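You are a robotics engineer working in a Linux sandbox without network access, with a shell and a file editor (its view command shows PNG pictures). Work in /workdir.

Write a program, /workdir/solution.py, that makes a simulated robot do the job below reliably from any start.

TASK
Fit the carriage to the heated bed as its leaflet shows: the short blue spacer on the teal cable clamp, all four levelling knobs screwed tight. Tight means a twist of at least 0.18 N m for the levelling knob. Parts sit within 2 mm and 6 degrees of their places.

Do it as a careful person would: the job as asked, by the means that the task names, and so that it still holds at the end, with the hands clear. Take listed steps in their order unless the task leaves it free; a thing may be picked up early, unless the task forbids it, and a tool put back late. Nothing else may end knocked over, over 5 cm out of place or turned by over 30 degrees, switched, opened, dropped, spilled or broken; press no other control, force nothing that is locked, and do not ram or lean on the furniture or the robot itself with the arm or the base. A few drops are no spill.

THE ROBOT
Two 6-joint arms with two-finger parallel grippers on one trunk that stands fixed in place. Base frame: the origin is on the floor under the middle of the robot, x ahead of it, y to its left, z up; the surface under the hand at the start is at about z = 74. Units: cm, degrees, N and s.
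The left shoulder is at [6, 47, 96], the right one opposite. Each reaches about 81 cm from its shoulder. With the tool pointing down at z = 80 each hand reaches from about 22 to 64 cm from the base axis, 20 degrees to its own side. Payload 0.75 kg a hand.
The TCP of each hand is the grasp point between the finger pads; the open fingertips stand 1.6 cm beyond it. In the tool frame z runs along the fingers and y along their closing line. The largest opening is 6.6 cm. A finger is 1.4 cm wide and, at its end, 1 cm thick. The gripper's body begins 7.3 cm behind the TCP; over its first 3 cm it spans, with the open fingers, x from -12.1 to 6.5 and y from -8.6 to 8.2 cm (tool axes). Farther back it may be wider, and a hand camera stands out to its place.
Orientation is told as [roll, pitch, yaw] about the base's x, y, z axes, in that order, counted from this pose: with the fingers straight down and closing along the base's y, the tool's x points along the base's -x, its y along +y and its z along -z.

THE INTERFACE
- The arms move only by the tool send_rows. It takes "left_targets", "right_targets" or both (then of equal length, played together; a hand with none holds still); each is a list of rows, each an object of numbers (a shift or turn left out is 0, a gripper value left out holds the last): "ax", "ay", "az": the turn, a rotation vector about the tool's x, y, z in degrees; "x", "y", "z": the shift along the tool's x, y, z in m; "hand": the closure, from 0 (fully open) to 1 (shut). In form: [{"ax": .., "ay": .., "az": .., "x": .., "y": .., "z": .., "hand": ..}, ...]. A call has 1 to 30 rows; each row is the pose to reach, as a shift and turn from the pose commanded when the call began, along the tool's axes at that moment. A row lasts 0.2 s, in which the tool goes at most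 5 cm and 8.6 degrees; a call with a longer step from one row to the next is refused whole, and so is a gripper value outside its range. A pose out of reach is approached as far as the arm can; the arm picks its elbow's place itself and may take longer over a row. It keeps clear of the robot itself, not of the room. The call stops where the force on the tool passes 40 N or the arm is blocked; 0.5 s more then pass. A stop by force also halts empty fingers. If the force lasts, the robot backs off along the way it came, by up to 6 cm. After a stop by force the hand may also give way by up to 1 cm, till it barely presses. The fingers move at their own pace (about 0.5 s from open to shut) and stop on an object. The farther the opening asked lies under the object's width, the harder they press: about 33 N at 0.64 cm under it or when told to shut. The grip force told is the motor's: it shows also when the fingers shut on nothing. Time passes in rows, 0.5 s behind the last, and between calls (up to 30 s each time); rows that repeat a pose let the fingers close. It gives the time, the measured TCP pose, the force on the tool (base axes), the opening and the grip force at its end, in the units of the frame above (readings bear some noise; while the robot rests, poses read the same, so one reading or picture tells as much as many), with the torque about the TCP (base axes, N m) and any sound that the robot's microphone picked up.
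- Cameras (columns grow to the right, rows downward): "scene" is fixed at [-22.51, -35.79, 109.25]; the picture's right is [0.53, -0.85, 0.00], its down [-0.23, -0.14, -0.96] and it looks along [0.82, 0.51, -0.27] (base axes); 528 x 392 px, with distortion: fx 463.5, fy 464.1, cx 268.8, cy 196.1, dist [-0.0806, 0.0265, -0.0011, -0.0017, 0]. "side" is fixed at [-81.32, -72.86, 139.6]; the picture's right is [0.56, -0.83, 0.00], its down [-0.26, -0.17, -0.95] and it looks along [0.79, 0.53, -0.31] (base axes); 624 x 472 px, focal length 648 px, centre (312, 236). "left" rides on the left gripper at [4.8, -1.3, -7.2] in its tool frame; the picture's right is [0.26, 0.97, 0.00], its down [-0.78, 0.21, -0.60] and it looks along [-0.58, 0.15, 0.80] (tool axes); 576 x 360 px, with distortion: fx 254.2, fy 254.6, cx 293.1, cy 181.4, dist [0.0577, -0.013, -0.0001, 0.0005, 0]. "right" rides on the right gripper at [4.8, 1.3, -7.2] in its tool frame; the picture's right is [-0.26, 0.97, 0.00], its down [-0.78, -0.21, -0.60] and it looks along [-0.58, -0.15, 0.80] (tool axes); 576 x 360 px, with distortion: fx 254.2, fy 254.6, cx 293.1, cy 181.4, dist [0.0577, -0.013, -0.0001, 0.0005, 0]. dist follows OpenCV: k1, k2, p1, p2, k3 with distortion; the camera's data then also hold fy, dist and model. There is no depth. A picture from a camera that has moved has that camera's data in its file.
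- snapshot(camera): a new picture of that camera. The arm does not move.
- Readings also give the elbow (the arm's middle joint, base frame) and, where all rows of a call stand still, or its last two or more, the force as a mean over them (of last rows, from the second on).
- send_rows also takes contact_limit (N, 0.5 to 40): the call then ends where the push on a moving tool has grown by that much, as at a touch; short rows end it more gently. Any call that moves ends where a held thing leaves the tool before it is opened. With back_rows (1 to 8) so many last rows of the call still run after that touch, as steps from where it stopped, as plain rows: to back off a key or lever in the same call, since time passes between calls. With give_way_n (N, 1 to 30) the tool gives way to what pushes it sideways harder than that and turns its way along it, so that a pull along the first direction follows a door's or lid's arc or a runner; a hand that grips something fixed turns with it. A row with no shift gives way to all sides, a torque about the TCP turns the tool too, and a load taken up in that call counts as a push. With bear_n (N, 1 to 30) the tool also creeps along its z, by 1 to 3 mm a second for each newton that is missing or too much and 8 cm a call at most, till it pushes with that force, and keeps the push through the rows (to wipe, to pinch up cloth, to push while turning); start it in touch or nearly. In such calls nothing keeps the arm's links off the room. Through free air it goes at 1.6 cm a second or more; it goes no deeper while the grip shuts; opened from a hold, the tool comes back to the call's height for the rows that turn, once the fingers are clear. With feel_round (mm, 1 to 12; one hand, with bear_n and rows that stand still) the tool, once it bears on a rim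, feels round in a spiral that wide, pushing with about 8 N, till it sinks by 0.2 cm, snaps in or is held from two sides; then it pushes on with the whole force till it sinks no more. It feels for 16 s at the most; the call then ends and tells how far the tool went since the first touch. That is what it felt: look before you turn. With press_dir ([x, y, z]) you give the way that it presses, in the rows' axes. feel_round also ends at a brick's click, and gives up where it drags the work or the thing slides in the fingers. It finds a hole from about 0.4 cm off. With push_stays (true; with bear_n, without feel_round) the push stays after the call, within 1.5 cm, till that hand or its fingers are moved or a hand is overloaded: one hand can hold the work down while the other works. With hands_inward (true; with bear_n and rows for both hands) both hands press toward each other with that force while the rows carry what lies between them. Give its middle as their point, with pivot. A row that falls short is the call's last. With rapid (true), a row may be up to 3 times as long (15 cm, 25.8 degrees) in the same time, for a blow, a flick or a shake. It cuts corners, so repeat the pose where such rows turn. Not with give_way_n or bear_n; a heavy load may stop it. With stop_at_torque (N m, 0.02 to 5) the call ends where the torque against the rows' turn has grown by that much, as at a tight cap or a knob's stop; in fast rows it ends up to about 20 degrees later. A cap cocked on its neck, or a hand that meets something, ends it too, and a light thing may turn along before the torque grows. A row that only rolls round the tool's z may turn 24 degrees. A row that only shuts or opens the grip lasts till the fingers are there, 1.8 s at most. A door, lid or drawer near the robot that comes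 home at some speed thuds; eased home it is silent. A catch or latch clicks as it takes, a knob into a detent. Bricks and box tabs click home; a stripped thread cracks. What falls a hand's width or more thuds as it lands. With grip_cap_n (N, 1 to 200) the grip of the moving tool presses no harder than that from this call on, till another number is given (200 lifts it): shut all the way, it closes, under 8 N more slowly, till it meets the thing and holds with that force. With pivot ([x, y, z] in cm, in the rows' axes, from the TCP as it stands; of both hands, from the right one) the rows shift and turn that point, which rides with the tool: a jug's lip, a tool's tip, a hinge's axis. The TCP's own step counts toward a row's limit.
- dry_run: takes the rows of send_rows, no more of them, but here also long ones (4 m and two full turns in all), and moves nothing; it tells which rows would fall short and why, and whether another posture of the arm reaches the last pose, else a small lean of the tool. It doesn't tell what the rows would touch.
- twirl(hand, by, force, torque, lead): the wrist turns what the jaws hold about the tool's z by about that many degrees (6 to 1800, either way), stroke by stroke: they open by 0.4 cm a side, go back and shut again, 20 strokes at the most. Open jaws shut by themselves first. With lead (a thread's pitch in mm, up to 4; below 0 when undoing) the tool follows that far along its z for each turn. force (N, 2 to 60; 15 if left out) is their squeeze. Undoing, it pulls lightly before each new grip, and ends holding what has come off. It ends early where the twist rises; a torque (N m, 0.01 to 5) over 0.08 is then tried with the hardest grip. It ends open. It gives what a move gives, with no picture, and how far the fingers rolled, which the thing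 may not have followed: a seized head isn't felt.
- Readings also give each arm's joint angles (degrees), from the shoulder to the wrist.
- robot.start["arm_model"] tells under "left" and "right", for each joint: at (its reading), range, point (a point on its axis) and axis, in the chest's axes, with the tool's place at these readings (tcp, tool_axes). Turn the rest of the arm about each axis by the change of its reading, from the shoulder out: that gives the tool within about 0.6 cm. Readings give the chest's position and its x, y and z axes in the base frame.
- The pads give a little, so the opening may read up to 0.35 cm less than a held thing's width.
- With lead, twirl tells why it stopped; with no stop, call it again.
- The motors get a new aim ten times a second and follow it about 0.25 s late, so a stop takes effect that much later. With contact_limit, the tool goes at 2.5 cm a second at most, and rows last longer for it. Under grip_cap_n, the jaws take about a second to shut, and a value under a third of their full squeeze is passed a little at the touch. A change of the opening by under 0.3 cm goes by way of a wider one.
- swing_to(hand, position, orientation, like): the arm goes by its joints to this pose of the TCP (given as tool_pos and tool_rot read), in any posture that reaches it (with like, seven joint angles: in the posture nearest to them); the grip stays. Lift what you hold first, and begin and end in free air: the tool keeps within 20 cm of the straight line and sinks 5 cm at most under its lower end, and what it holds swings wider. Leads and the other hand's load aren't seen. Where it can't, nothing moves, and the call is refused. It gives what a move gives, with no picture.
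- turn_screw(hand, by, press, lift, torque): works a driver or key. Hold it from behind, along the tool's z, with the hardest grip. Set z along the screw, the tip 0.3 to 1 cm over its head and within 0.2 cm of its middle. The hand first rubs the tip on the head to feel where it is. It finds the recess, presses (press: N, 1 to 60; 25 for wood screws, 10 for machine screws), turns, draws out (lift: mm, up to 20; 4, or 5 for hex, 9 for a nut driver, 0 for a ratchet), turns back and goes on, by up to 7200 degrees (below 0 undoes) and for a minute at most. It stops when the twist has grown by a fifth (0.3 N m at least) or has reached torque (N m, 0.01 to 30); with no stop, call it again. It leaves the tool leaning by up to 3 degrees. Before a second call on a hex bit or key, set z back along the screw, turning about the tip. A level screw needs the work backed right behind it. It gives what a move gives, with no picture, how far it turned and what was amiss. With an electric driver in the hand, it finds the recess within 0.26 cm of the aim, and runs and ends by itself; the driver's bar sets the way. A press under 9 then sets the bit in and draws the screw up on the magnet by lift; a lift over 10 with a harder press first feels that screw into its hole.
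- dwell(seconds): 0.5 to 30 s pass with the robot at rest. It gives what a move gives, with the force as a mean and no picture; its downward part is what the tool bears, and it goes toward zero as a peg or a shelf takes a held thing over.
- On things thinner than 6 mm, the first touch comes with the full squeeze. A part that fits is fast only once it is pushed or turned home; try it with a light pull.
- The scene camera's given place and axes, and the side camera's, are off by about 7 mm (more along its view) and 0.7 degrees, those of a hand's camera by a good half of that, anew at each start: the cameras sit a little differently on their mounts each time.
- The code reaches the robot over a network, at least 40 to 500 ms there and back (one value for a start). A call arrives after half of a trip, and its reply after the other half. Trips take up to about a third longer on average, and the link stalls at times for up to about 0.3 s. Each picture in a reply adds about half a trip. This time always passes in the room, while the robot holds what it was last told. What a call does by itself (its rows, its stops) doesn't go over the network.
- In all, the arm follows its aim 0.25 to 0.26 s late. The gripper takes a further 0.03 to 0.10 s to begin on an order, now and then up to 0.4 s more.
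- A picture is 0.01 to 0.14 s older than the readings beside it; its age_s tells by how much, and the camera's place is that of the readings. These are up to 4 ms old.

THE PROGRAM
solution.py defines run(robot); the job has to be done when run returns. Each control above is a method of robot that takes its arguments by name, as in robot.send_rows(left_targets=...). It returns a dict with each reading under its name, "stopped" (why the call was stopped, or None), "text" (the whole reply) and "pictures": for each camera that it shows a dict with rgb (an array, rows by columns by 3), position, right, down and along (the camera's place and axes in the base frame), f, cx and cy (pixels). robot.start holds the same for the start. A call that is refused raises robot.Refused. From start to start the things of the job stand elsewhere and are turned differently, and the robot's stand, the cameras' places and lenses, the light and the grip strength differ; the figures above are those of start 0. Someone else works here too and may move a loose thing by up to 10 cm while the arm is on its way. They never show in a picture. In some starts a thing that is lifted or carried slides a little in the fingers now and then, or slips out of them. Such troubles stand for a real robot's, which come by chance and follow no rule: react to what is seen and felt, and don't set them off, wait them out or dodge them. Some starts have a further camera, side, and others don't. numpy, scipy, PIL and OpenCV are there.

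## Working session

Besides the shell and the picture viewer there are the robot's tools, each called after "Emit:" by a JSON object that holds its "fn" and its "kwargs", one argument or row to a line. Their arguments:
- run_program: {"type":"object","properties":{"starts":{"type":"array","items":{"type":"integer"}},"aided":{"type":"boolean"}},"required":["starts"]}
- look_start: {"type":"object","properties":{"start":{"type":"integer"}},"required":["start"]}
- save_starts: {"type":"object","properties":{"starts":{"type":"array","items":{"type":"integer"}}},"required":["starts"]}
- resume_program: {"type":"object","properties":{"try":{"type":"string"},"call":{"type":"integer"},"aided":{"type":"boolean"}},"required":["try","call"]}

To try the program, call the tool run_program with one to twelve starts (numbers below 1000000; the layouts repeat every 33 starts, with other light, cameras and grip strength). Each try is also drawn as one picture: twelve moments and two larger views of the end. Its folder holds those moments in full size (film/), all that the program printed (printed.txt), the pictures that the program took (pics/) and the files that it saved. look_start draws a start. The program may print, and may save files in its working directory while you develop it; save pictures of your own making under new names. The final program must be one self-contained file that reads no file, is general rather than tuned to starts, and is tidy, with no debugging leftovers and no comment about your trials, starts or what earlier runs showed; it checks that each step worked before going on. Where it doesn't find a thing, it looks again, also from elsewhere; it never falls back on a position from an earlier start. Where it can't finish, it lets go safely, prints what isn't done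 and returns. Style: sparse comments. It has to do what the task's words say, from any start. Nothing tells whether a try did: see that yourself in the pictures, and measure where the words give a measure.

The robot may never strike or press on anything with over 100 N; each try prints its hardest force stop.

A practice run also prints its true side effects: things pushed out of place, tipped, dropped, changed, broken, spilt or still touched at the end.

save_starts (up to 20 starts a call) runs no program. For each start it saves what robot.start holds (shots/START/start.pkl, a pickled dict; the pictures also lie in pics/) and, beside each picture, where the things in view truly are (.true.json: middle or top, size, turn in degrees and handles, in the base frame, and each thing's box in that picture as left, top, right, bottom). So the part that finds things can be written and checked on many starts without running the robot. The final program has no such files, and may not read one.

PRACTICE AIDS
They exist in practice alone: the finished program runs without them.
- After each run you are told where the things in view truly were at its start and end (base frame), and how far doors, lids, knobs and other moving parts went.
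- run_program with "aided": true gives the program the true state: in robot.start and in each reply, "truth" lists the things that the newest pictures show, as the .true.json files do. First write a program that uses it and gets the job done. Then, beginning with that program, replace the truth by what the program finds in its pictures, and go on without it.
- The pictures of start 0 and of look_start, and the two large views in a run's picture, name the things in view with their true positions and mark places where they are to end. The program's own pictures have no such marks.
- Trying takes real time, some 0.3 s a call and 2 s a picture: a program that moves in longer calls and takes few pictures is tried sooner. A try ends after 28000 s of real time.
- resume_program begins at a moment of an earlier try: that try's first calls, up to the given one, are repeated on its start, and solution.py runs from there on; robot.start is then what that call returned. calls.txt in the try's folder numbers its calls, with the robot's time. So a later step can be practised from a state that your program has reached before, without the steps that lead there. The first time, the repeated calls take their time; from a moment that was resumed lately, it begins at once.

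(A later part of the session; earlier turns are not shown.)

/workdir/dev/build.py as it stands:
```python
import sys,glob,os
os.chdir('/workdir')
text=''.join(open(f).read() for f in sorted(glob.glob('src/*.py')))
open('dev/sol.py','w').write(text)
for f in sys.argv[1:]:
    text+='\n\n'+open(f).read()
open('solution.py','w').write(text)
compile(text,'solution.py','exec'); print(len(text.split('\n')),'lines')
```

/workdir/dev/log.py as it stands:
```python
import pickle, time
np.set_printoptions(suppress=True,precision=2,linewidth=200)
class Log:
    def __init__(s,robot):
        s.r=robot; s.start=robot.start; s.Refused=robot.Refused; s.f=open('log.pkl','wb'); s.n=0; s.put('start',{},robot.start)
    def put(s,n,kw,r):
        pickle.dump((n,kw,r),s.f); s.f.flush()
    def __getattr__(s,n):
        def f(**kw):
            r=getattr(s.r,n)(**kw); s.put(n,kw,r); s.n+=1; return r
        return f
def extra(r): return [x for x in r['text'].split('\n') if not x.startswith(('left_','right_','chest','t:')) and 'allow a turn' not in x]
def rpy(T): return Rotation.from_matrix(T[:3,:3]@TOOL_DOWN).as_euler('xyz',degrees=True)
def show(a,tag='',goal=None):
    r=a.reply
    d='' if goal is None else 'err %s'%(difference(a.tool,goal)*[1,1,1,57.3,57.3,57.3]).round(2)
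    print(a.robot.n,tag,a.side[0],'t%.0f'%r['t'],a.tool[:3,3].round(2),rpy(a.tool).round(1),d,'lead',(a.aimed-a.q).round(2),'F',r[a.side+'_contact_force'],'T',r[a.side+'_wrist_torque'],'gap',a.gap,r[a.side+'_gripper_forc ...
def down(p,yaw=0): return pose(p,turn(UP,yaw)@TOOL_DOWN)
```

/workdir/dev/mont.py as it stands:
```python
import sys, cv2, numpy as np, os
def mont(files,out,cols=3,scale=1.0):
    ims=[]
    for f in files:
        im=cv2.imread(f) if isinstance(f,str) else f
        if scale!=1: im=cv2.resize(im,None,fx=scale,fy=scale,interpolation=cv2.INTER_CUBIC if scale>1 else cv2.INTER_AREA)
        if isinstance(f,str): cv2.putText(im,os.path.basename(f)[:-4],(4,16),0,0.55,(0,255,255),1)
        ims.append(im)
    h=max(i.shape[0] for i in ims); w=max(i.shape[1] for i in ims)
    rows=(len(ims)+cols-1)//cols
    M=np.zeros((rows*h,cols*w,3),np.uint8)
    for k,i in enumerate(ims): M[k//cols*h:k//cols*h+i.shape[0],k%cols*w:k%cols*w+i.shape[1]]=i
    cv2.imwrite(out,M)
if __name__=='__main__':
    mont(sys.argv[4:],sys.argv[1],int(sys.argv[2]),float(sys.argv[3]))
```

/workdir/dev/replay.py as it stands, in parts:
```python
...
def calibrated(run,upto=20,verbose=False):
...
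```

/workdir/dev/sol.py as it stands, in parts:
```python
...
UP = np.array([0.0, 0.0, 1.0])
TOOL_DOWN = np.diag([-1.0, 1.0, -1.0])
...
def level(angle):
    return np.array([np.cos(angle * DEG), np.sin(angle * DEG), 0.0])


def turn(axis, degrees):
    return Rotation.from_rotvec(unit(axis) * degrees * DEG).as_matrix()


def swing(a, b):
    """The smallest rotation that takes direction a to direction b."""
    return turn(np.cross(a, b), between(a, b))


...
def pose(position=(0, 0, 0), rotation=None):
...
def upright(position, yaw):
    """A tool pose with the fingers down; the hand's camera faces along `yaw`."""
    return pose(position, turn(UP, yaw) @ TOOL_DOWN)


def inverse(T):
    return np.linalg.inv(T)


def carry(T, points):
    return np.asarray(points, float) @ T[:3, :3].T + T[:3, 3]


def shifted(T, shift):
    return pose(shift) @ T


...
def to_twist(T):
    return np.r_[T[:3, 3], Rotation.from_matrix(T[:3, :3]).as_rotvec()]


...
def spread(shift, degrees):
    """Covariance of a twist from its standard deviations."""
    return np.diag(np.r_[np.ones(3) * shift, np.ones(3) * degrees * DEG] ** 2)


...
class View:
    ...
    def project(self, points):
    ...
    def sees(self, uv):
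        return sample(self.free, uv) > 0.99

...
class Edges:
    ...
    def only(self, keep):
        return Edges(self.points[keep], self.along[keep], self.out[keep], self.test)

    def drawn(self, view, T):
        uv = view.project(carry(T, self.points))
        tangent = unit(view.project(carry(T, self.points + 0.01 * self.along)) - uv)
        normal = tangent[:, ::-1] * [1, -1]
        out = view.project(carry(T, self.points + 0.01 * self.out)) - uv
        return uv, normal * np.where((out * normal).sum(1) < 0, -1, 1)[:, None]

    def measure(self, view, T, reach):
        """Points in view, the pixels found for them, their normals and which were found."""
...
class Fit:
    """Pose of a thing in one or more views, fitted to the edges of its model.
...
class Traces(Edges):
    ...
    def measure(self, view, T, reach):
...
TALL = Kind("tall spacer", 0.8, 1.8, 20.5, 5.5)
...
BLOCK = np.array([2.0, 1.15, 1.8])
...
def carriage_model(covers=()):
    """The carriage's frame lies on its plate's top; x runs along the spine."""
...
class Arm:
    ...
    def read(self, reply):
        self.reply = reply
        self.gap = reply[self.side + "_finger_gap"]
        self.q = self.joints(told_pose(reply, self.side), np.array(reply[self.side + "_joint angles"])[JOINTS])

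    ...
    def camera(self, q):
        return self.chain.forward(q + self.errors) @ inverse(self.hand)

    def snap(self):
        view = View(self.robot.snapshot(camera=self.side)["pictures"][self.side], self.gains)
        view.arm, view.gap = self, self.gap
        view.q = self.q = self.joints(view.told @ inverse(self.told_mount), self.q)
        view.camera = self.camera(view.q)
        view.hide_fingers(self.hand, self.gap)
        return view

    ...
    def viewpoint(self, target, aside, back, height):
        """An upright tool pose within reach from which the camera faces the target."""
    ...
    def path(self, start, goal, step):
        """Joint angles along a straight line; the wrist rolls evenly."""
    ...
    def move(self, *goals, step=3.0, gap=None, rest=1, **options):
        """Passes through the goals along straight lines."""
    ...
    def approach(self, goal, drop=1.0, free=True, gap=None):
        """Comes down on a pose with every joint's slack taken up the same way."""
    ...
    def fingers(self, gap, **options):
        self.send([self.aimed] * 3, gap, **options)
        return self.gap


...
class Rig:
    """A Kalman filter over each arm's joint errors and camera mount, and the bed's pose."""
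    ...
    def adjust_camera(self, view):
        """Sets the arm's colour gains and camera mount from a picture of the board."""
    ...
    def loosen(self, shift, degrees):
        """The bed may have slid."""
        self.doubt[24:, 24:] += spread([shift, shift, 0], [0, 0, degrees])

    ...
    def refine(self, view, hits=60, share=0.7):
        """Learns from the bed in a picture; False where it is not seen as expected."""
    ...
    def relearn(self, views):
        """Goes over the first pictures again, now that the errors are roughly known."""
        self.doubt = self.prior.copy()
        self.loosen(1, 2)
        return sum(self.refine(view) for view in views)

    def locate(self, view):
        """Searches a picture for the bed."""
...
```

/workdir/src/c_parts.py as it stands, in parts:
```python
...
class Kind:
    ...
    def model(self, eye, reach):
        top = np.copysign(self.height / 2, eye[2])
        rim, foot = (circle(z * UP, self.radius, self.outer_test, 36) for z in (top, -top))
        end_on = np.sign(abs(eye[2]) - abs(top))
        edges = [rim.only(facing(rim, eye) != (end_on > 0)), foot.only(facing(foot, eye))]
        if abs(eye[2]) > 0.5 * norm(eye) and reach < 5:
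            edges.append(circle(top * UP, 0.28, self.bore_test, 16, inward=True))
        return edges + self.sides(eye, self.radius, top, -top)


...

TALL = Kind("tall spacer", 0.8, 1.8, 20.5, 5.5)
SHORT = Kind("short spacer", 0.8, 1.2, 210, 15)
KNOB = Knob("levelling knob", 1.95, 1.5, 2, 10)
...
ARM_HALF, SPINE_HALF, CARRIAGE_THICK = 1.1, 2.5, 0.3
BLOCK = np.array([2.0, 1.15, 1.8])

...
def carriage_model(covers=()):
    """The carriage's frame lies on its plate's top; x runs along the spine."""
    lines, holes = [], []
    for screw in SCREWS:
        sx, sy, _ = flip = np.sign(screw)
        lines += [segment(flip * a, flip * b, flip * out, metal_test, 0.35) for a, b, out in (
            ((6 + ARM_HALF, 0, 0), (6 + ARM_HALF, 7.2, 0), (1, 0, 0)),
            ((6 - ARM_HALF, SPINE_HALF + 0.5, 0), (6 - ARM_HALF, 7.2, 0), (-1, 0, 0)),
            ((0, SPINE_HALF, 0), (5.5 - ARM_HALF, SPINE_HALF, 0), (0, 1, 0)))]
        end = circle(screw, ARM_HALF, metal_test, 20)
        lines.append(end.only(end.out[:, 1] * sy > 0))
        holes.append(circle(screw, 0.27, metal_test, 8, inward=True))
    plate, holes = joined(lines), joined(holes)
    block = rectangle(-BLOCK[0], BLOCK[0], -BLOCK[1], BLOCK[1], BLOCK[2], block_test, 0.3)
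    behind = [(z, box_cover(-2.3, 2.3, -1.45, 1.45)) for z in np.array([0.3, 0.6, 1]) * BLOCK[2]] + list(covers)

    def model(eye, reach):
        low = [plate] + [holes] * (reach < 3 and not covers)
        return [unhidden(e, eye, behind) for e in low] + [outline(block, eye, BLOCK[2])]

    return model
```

View /workdir/tmp/z.png

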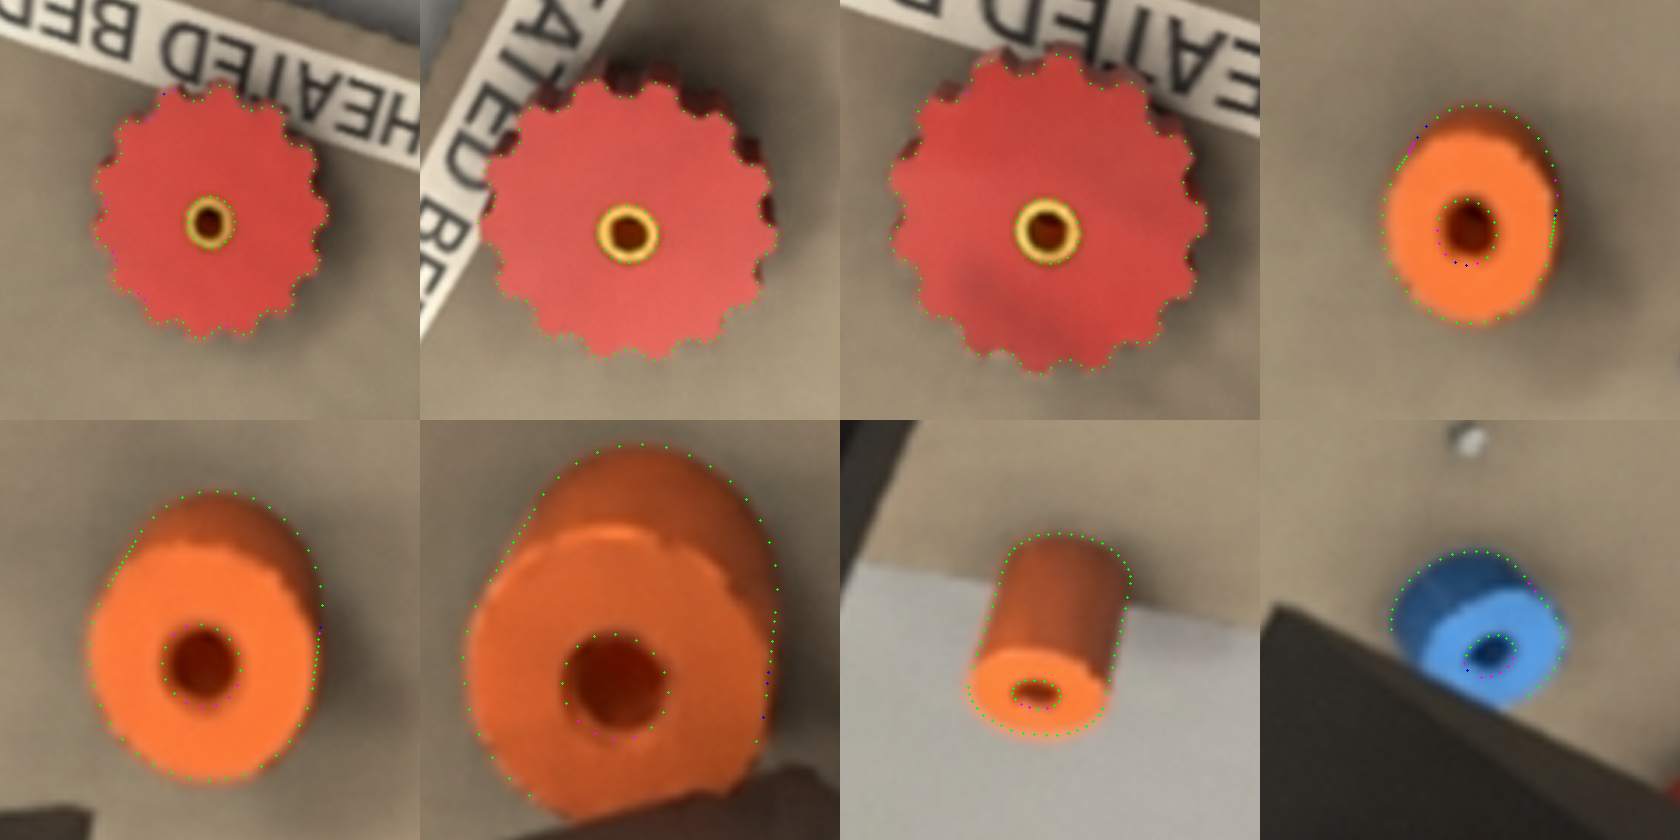

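View /workdir/tmp/m.png

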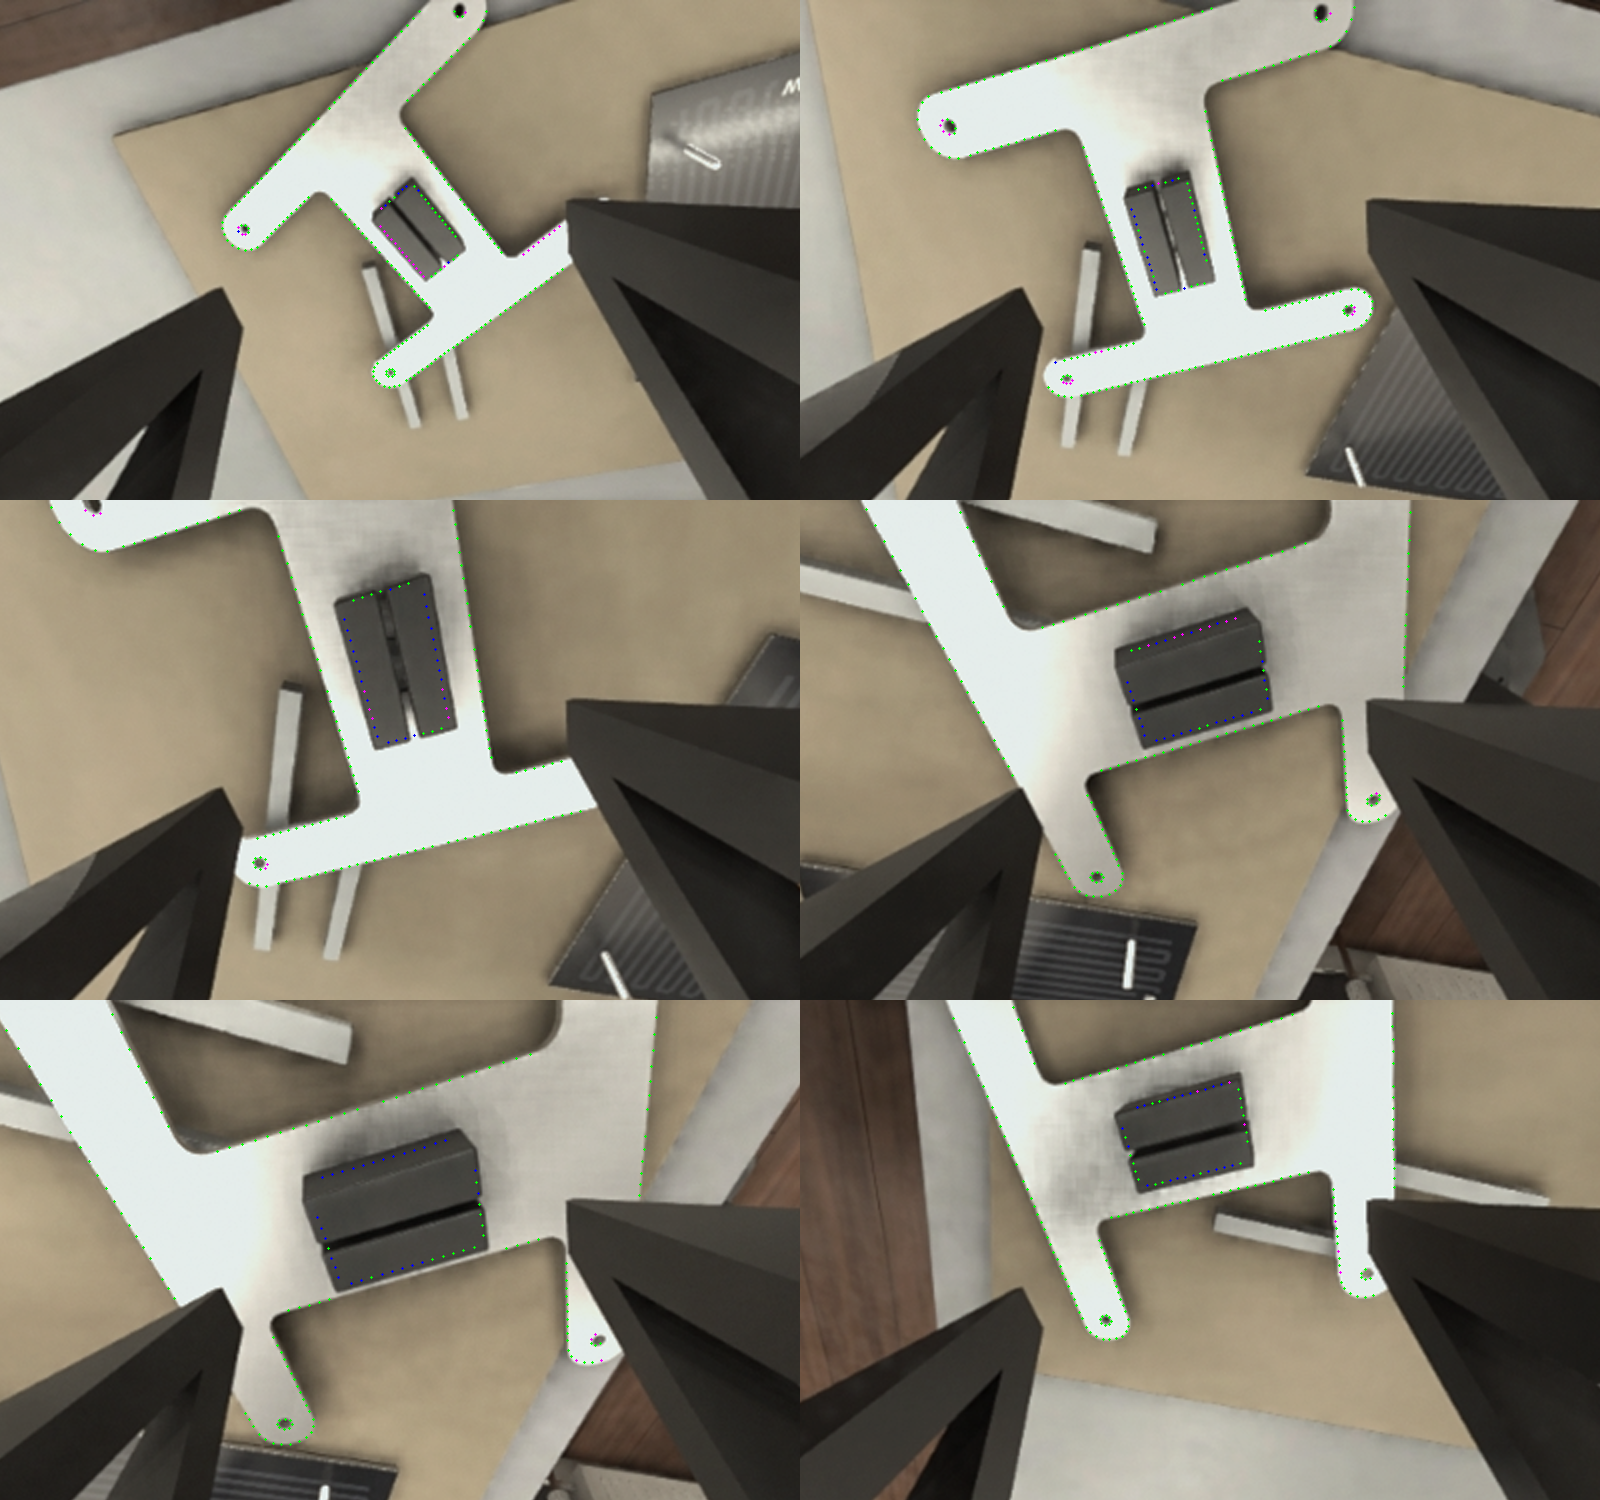

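```bash
cd /workdir; cat > tmp/t6.py <<'E'
import sys; sys.path.insert(0,'dev')
from replay import *
import sol
rig,V=calibrated('runs/010_start0')
off=rig.bed[:3,3]-(46.5,5.5,75.1)
def fit(vs,model,g,d,re): return Fit([(v,inverse(v.camera)) for v in vs],model,g,d,re)
def resid(v,T,e,reach=3):
    T=inverse(v.camera)@T; e=e.only(v.sees(e.drawn(v,T)[0]))
    if not len(e.points): return np.zeros(0),np.zeros(0)
    p,found,n,good=e.measure(v,T,reach); uv=v.project(carry(T,p)); k=((v.project(carry(T,p+.01*e.out))-uv)*n).sum(1)*100
    r=((found-uv)*n).sum(1); return (r/k)[good],r[good]
sol.BLOCK[:]=(2,1.38,1.8)
vs=V[23:]; g=pose(np.array([40.6,-15.4,75.8])+off,turn(UP,27))
f=fit(vs,carriage_model(),g,spread(1,6),(18,12,8,5,3,2,2))
for H in (1.6,1.8,1.9,2.0):
  sol.BLOCK[2]=H; print('H',H)
  for v in vs:
    h=fit([v],carriage_model(),f.pose,spread(1,6),(5,3,2,2)); eye=carry(inverse(h.pose),v.camera[:3,3]); pl,ho,bl=carriage_model()(eye,2)
    x,y,_=np.abs(pl.points.T); top=bl.points[:,2]>1; ex=np.abs(bl.out[:,0])>.5
    G=dict(outer=pl.only((x>7.09)&(y<7.2)),inner=pl.only((np.abs(x-4.9)<.01)&(y<7.2)),spine=pl.only(np.abs(y-2.5)<.001),end=pl.only(y>7.2),hole=ho,bxt=bl.only(top&ex),byt=bl.only(top&~ex),bxf=bl.only(~top&ex),byf=bl.only(~top&~ex))
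    print(h.hits,round(h.share,2),to_twist(inverse(f.pose)@h.pose)*[1,1,1,57,57,57],' '.join('%s %.2f'%(k,np.median(resid(v,h.pose,e)[0])) for k,e in G.items() if len(resid(v,h.pose,e)[0])))
for r in (.75,.775,.8):
  for hh in (1.7,1.8):
    TALL.radius=r; TALL.height=hh
    print(r,hh,[ (f.pose[2,3]-off[2]+hh/2).round(2).item() for f in [fit(vs,TALL.model,pose(np.array([52,18.9,75.7])+off),spread(.5,[2,2,1]),(12,8,5,3,2,2)) for vs in ([V[11]],[V[12]],[V[13]],[V[15]],[V[3]],[V[2],V[3],V[12]],[V[3],V[11]])]])
E
python3 tmp/t6.py
```

```text
H 1.6
228 0.92 [ 0.01 -0.04  0.13 -0.17  0.33 -0.2 ] outer 0.01 inner 0.04 spine 0.02 end -0.00 hole 0.09 bxt 0.12 byt -0.01 bxf 0.19 byf -0.01
241 0.89 [ 0.01  0.03  0.05  0.02 -0.07 -0.09] outer 0.00 inner 0.04 spine 0.01 end 0.01 hole 0.06 bxt 0.15 byt -0.00 bxf 0.20 byf 0.00
163 0.93 [-0.02  0.   -0.04  0.3  -0.42  0.08] outer 0.00 inner 0.05 spine 0.00 end 0.01 hole 0.06 bxt 0.04 byt 0.02 bxf 0.11
184 0.92 [-0.2  -0.01  0.01 -0.47 -1.53 -0.41] outer -0.00 inner 0.01 spine 0.01 end 0.01 hole 0.06 bxt 0.13 byt 0.03 byf -0.00
174 0.92 [-0.23  0.03 -0.02 -0.26 -1.4  -0.4 ] outer 0.00 inner 0.01 spine 0.01 end 0.00 hole 0.06 bxt 0.04 byt 0.05 byf -0.01
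189 0.94 [-0.03 -0.18 -0.01  0.26 -0.54 -0.19] outer 0.00 inner 0.04 spine 0.00 end 0.03 hole 0.06 bxt 0.20 byt 0.02 bxf 0.18 byf 0.01
H 1.8
233 0.94 [ 0.01 -0.03  0.12 -0.44  0.39 -0.21] outer 0.01 inner 0.04 spine 0.02 end -0.01 hole 0.08 bxt 0.04 byt -0.03 bxf 0.20 byf -0.02
250 0.93 [ 0.02  0.03  0.05 -0.11 -0.05 -0.1 ] outer 0.00 inner 0.04 spine 0.02 end 0.00 hole 0.06 bxt 0.06 byt -0.01 bxf 0.20 byf -0.00
165 0.94 [-0.02  0.   -0.07  0.21 -0.65  0.08] outer 0.00 inner 0.04 spine 0.01 end 0.02 hole 0.06 bxt 0.15 byt 0.00 bxf 0.10
191 0.95 [-0.17 -0.   -0.03  0.02 -1.07 -0.26] outer 0.01 inner 0.02 spine 0.01 end 0.01 hole 0.06 bxt 0.14 byt -0.04 byf -0.02
177 0.94 [-0.2   0.03 -0.03  0.02 -1.06 -0.26] outer 0.01 inner 0.02 spine 0.01 end 0.01 hole 0.05 bxt 0.12 byt -0.05 byf -0.02
190 0.94 [-0.02 -0.17 -0.05 -0.1  -0.31 -0.14] outer 0.01 inner 0.04 spine 0.00 end 0.02 hole 0.07 bxt 0.16 byt -0.01 bxf 0.17 byf 0.01
H 1.9
232 0.93 [ 0.01 -0.03  0.1  -0.55  0.26 -0.22] outer 0.01 inner 0.04 spine 0.02 end -0.01 hole 0.08 bxt 0.02 byt -0.05 bxf 0.19 byf -0.02
249 0.92 [ 0.02  0.04  0.04 -0.17 -0.08 -0.11] outer 0.00 inner 0.04 spine 0.02 end 0.00 hole 0.06 bxt 0.02 byt -0.03 bxf 0.20 byf -0.01
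161 0.92 [-0.01  0.   -0.06  0.18 -0.41  0.03] outer 0.00 inner 0.05 spine 0.01 end 0.02 hole 0.06 bxt 0.10 byt -0.01 bxf 0.04
175 0.88 [-0.16 -0.   -0.03  0.04 -0.97 -0.24] outer 0.01 inner 0.02 spine 0.01 end 0.01 hole 0.06 bxt 0.13 byt -0.09 byf -0.01
149 0.86 [-0.2   0.03 -0.04  0.02 -0.96 -0.24] outer 0.00 inner 0.02 spine 0.01 end 0.01 hole 0.06 bxt 0.12 byt -0.11 byf -0.01
186 0.92 [-0.04 -0.17 -0.04 -0.27 -0.61 -0.08] outer 0.01 inner 0.04 spine 0.00 end 0.02 hole 0.06 bxt 0.12 byt -0.03 bxf 0.18 byf 0.00
H 2.0
230 0.92 [ 0.01 -0.04  0.07 -0.67  0.06 -0.23] outer 0.01 inner 0.05 spine 0.02 end -0.00 hole 0.08 bxt -0.00 byt -0.07 bxf 0.18 byf -0.02
249 0.92 [ 0.01  0.04  0.02 -0.24 -0.21 -0.12] outer 0.00 inner 0.04 spine 0.02 end 0.01 hole 0.06 bxt -0.01 byt -0.04 bxf 0.20 byf -0.01
167 0.95 [-0.01  0.   -0.05  0.19 -0.31 -0.  ] outer 0.00 inner 0.05 spine 0.01 end 0.01 hole 0.06 bxt 0.06 byt -0.02 bxf 0.05
174 0.87 [-0.17 -0.   -0.02 -0.09 -1.05 -0.27] outer 0.00 inner 0.02 spine 0.01 end 0.01 hole 0.06 bxt 0.10 byt -0.14 byf -0.01
150 0.86 [-0.2   0.03 -0.04  0.02 -0.91 -0.22] outer 0.00 inner 0.02 spine 0.01 end 0.02 hole 0.06 bxt 0.10 byt -0.17 byf -0.01
193 0.95 [-0.05 -0.17 -0.03 -0.28 -1.   -0.02] outer 0.01 inner 0.04 spine -0.00 end 0.02 hole 0.06 bxt 0.06 byt -0.06 bxf 0.11 byf 0.00
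0.75 1.7 [76.81, 76.79, 76.82, 76.75, 76.89, 76.41, 76.39]
0.75 1.8 [76.8, 76.77, 76.81, 76.76, 76.7, 76.43, 76.41]
0.775 1.7 [76.41, 76.46, 76.55, 76.49, 76.58, 76.39, 76.37]
0.775 1.8 [76.4, 76.45, 76.53, 76.51, 76.41, 76.4, 76.39]
0.8 1.7 [76.02, 76.15, 76.28, 76.26, 76.3, 76.34, 76.38]
0.8 1.8 [76.0, 76.15, 76.27, 76.27, 76.12, 76.35, 76.39]
```

```bash
cd /workdir; sed -i 's/BLOCK = np.array(\[2.0, 1.15, 1.8\])/BLOCK = np.array([2.15, 1.38, 1.8])/; s/circle(screw, 0.27, metal_test/circle(screw, 0.22, metal_test/; s/"tall spacer", 0.8,/"tall spacer", 0.78,/; s/"short spacer", 0.8,/"short spacer", 0.78,/; s/box_cover(-2.3, 2.3, -1.45, 1.45)/box_cover(-2.45, 2.45, -1.65, 1.65)/; s/circle(top \* UP, 0.28,/circle(top * UP, 0.26,/' src/c_parts.py
cat > dev/common.py <<'E'
def calibrate(rig,arms):
    L,R=rig.arms
    R.move(down((33,-27,100))); vs=[]
    for A in arms:
        s=1 if A is L else -1
        A.move(A.viewpoint(np.array([45,4,75.]) if rig.bed is None else rig.bed[:3,3],0,10,20),rest=2)
        v=A.snap(); vs.append(v); print('cam',rig.adjust_camera(v),rig.locate(v),rig.fit.hits,rig.fit.share)
        for aside,back,h in ((60,9,12),(-60,9,12),(0,8,10)):
            A.move(A.viewpoint(rig.bed[:3,3],aside,back,h),rest=2); v=A.snap(); vs.append(v); ok=rig.refine(v); print(A.side,ok,rig.fit.hits,round(rig.fit.share,2),A.errors,rig.bed[:3,3])
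        if len(arms)>1: A.move(down((33,27*s,100)))
    print(rig.relearn(vs),[A.errors for A in arms],rig.bed[:3,3])
def pfit(kind,looks,g,d):
    if kind is KNOB:
        f=Fit(looks,kind.model,g,d,(12,8,5,4))
        return max((Fit(looks,kind.model,f.pose@pose(rotation=turn(UP,a)),spread(.2,[5,5,5]),(3,2,2)) for a in (0,8.6,17.1)),key=lambda f:f.share)
    return Fit(looks,kind.model,g,d,(12,8,5,3,2,2))
def world(vs): return [(v,inverse(v.camera)) for v in vs]
def tpick(rig,A,kind,xy,x0,yaw=0):
    p=np.r_[xy,75.1-.3+kind.height/2]+rig.off
    A.move(A.viewpoint(p,-60,4,9),gap=6.6,rest=2); v1=A.snap()
    A.move(upright(p+x0*level(yaw)+6*UP,yaw),gap=2*kind.radius+1.8,rest=2); v2=A.snap()
    f=pfit(kind,world([v1,v2]),pose(p),spread(.5,[5,5,1])); print('part',f.pose[:3,3]-rig.off,f.pose[:3,2],f.hits,f.share)
    g=upright(f.pose[:3,3]+x0*level(yaw)+(1.9-kind.height/2)*UP,yaw)
    print('above',A.approach(shifted(g,2.0*UP)))
    print('at',A.approach(g,2.0,free=False))
    A.fingers(0); show(A,'shut',g); held=inverse(A.tool)@f.pose
    A.move(shifted(g,7*UP),step=1.5,rest=2); v=A.snap()
    held[1,3]=0
    h=pfit(kind,[(v,A.hand)],held,spread([.2,.2,.1],[4,4,1])); print('held',held[:3,3],h.pose[:3,3],h.pose[:3,2],h.hits,h.share)
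    return h.pose
def seat(held,place,yaw,height):
    """tool pose putting the held part's foot at place"""
    R=turn(UP,yaw)@TOOL_DOWN; R=swing(R@held[:3,2],UP)@R
    return pose(place+height/2*UP-R@held[:3,3],R)
E
cat > dev/exp5.py <<'E'
def run(robot):
    robot=Log(robot); rig=Rig(robot); L,R=rig.arms
    calibrate(rig,[L]); rig.off=rig.bed[:3,3]-(46.5,5.5,75.1)
    held=tpick(rig,L,TALL,(52,18.9),0.35)
    def tip(): return carry(rig.bed,(-6,7.2,3.05))
    def goal(h,k): return seat(held,tip()+h*UP,0,k.height)
    L.move(goal(3,TALL),rest=2); v=L.snap(); print(rig.refine(v),rig.fit.hits)
    print(L.approach(goal(.4,TALL))); v=L.snap(); print(rig.refine(v),rig.fit.hits)
    print(L.approach(goal(.4,TALL))); L.snap()
    print(L.approach(goal(-.7,TALL),1.2,free=False)); show(L,'in',goal(-.7,TALL)); L.snap()
    g=goal(-2.9,TALL); L.move(g,step=.4); show(L,'dn',g); L.snap()
    L.fingers(3); L.move(shifted(g,6*UP),step=1); rig.loosen(.3,1); v=L.snap(); print(rig.refine(v),rig.bed[:3,3])
    held=tpick(rig,L,KNOB,(36.2,35.1),0)
    L.move(goal(3,KNOB),rest=2); v=L.snap(); print(rig.refine(v),rig.fit.hits)
    print(L.approach(goal(.4,KNOB))); v=L.snap(); print(rig.refine(v),rig.fit.hits)
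    print(L.approach(goal(.4,KNOB))); L.snap()
    g=goal(0,KNOB)
    print(L.approach(goal(-.4,KNOB),1.0,free=False)); show(L,'on',g); L.snap()
    pickle.dump((rig.bed,rig.doubt,[(a.errors,a.hand,a.gains) for a in rig.arms],held),open('cal.pkl','wb'))
    for k in range(3):
        L.read(robot.twirl(hand='left',by=720,lead=0.7)); show(L,'twirl',g); L.snap()
E
python3 dev/build.py dev/log.py dev/common.py dev/exp5.py
```

```text
972 lines
```

Emit:
{"fn": "run_program", "kwargs": {
  "starts": [0],
  "aided": true
}}

```text
start 0: the program ran to its end; ended at 307 s after 54 calls; force stops 0; side effects: none; picture: runs/011_start0/film.png
truly, at the start (base frame, cm): tall spacer middle [64.5, 18.8, 75.7], turned 18.0 degrees; tall spacer middle [59.0, 7.3, 75.7], turned 90.0 degrees; tall spacer middle [52.0, 18.9, 75.7], turned 91.0 degrees; short spacer middle [55.0, 29.6, 75.4], turned -34.0 degrees; bed carriage middle [40.6, -15.4, 76.7], turned 117.0 degrees; levelling knob middle [48.8, 38.3, 75.5], turned 53.0 degrees; levelling knob middle [57.0, 35.1, 75.5], turned -138.0 degrees; levelling knob middle [70.0, 32.5, 74.8], turned -86.0 degrees; levelling knob middle [36.2, 35.1, 75.5], turned -125.0 degrees; heated bed middle [46.9, 5.5, 76.5], turned -90.0 degrees; heated bed kit board middle [49.0, 5.5, 74.9], turned -90.0 degrees
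truly, at the end (base frame, cm): tall spacer middle [64.5, 18.8, 75.7], turned 18.0 degrees; tall spacer middle [59.0, 7.3, 75.7], turned 90.0 degrees; tall spacer middle [41.0, 12.1, 76.2], turned 91.0 degrees; short spacer middle [55.0, 29.6, 75.4], turned -34.0 degrees; bed carriage middle [40.6, -15.4, 76.7], turned 117.0 degrees; levelling knob middle [48.8, 38.3, 75.5], turned 53.0 degrees; levelling knob middle [57.0, 35.1, 75.5], turned -138.0 degrees; levelling knob middle [70.0, 32.5, 74.8], turned -86.0 degrees; levelling knob middle [41.0, 12.1, 78.6], turned 113.0 degrees; heated bed middle [47.4, 4.9, 76.5], turned -89.0 degrees; heated bed kit board middle [49.0, 5.5, 74.9], turned -90.0 degrees; heated bed leaflet middle [82.8, 3.5, 87.3], turned -102.0 degrees
8571428571428
above [-0.05 -0.   -0.24  0.01  0.01 -0.  ]
at [ 0.03 -0.06  0.23 -0.01 -0.01  0.  ]
16 shut l t37 [52.32 17.67 76.83] [-0.4 -0.4  0.1] err [ 0.02 -0.04  0.19 -0.4  -0.35  0.1 ] lead [ 0.1   0.32  0.53 -0.   -0.44  0.2 ] F [-5.1, 5.0, 4.8] T [-0.06, -0.23, -0.02] gap 1.48 32.7  
held [0.38 0.   1.18] [0.4  0.01 1.19] [ 0.01 -0.04 -1.  ] 30 0.9090909090909091
True 141
[ 0.04  0.01  0.15 -0.01 -0.01 -0.  ]
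True 112
[-0.02  0.03  0.04  0.   -0.   -0.  ]
[ 0.1   0.01  0.33  0.   -0.   -0.  ]
25 in l t55 [40.76 11.65 79.96] [-1.9  0.3 -0.1] err [ 0.1   0.01  0.33  0.14 -0.06 -0.08] lead [ 0.05  0.46  0.94  0.56 -1.05  0.12] F [-0.9, 0.3, 10.3] T [0.26, 0.27, -0.05] gap 1.48 32.9  
27 dn l t58 [40.75 11.59 78.58] [-2.1  0.2 -0. ] err [ 0.09 -0.05  1.15 -0.03 -0.17  0.  ] lead [-0.09  1.44  0.9   0.51 -1.77 -0.04] F [-5.6, 4.6, 20.0] T [0.36, 0.31, -0.06] gap 1.48 33.0  
True [46.28  4.33 75.18]
part [36.86 35.43 75.33] [-0.07  0.05  1.  ] 157 0.7548076923076923
above [-0.02 -0.15  0.13 -0.01 -0.   -0.  ]
at [-0.11 -0.07  0.04 -0.    0.01  0.01]
38 shut l t81 [36.49 34.1  76.62] [-0.4  0.3  0.2] err [-0.09 -0.13 -0.03 -0.36  0.3   0.24] lead [-0.05  0.4   0.5  -0.65 -0.4   0.69] F [-0.1, -1.1, 3.4] T [0.12, 0.14, -0.05] gap 3.77 33.3  
held [-0.09  0.    1.12] [0.08 0.01 0.95] [ 0.02  0.02 -1.  ] 64 0.8311688311688312
True 163
[ 0.14  0.19 -0.08  0.   -0.    0.  ]
True 145
[ 0.04  0.1  -0.    0.   -0.   -0.  ]
[-0.    0.05  0.12 -0.    0.    0.  ]
47 on l t99 [40.41 11.59 79.72] [1.4 1.1 0. ] err [-0.    0.05 -0.28 -0.04  0.01  0.02] lead [ 0.15  0.67  0.24  0.32 -0.29  0.18] F [1.3, -0.1, 9.1] T [-0.08, 0.29, -0.01] gap 3.72 31.5  
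49 twirl l t167 [40.41 11.61 77.22] [ -1.9  -1.7 169.2] err [ -0.01   0.07  -2.78   3.66  -5.26 169.07] lead [ -0.03  -2.42   0.65   0.92   1.71 190.53] F [2.8, -2.5, 2.0] T [0.22, 0.16, -0.01] gap 6.58 0.0  ['fingers rolled: 264.0', 'strokes: 5']
51 twirl l t235 [40.52 11.48 77.15] [  -4.7   -0.1 -168.1] err [   0.11   -0.07   -2.85   -2.72    8.67 -167.84] lead [ -0.74  -3.78   3.1    2.86  -0.97 166.15] F [1.6, -0.8, 1.8] T [0.14, 0.22, 0.01] gap 3.75 12.3 the arm has no room for the strokes ['fingers rolled: 53.0', 'strokes: 3', 'stopped: the arm has no room for the strokes']
53 twirl l t306 [40.96 10.95 78.06] [ -3.9  -1.1 162.1] err [  0.54  -0.59  -1.94   1.94  -7.93 161.89] lead [ -1.    -3.25   4.13   3.44  -1.33 195.51] F [3.1, -3.7, 0.3] T [0.21, 0.05, 0.0] gap 6.6 0.0  ['fingers rolled: 151.0', 'strokes: 4']
```

```bash
cd /workdir; P=runs/011_start0; head -8 $P/printed.txt; python3 dev/mont.py tmp/m.png 4 0.8 $(ls $P/pics/*_left.png | tail -19); tail -8 $P/calls.txt | cut -c1-250
```

```text
cam True True 230 0.9274193548387096
left True 415 0.95 [ 0.45  0.01 -0.07  2.52 -0.75  5.41] [46.01  4.46 75.1 ]
left True 321 0.84 [ 0.41  0.16 -0.35  2.75 -0.71  4.94] [45.98  4.2  75.1 ]
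left True 411 0.98 [ 0.15  0.37 -0.84  2.75 -0.33  4.8 ] [46.17  4.33 75.21]
4 [array([ 0.12,  0.47, -1.09,  2.74, -0.18,  4.63])] [46.21  4.3  75.27]
part [52.23 18.91 75.47] [-0.   -0.01  1.  ] 132 0.9428571428571428
above [-0.05 -0.   -0.24  0.01  0.01 -0.  ]
at [ 0.03 -0.06  0.23 -0.01 -0.01  0.  ]
47 99.4 s send_rows
48 99.8 s snapshot
49 166.6 s twirl
50 167.0 s snapshot
51 235.3 s twirl
52 235.7 s snapshot
53 306.0 s twirl
54 306.4 s snapshot
```

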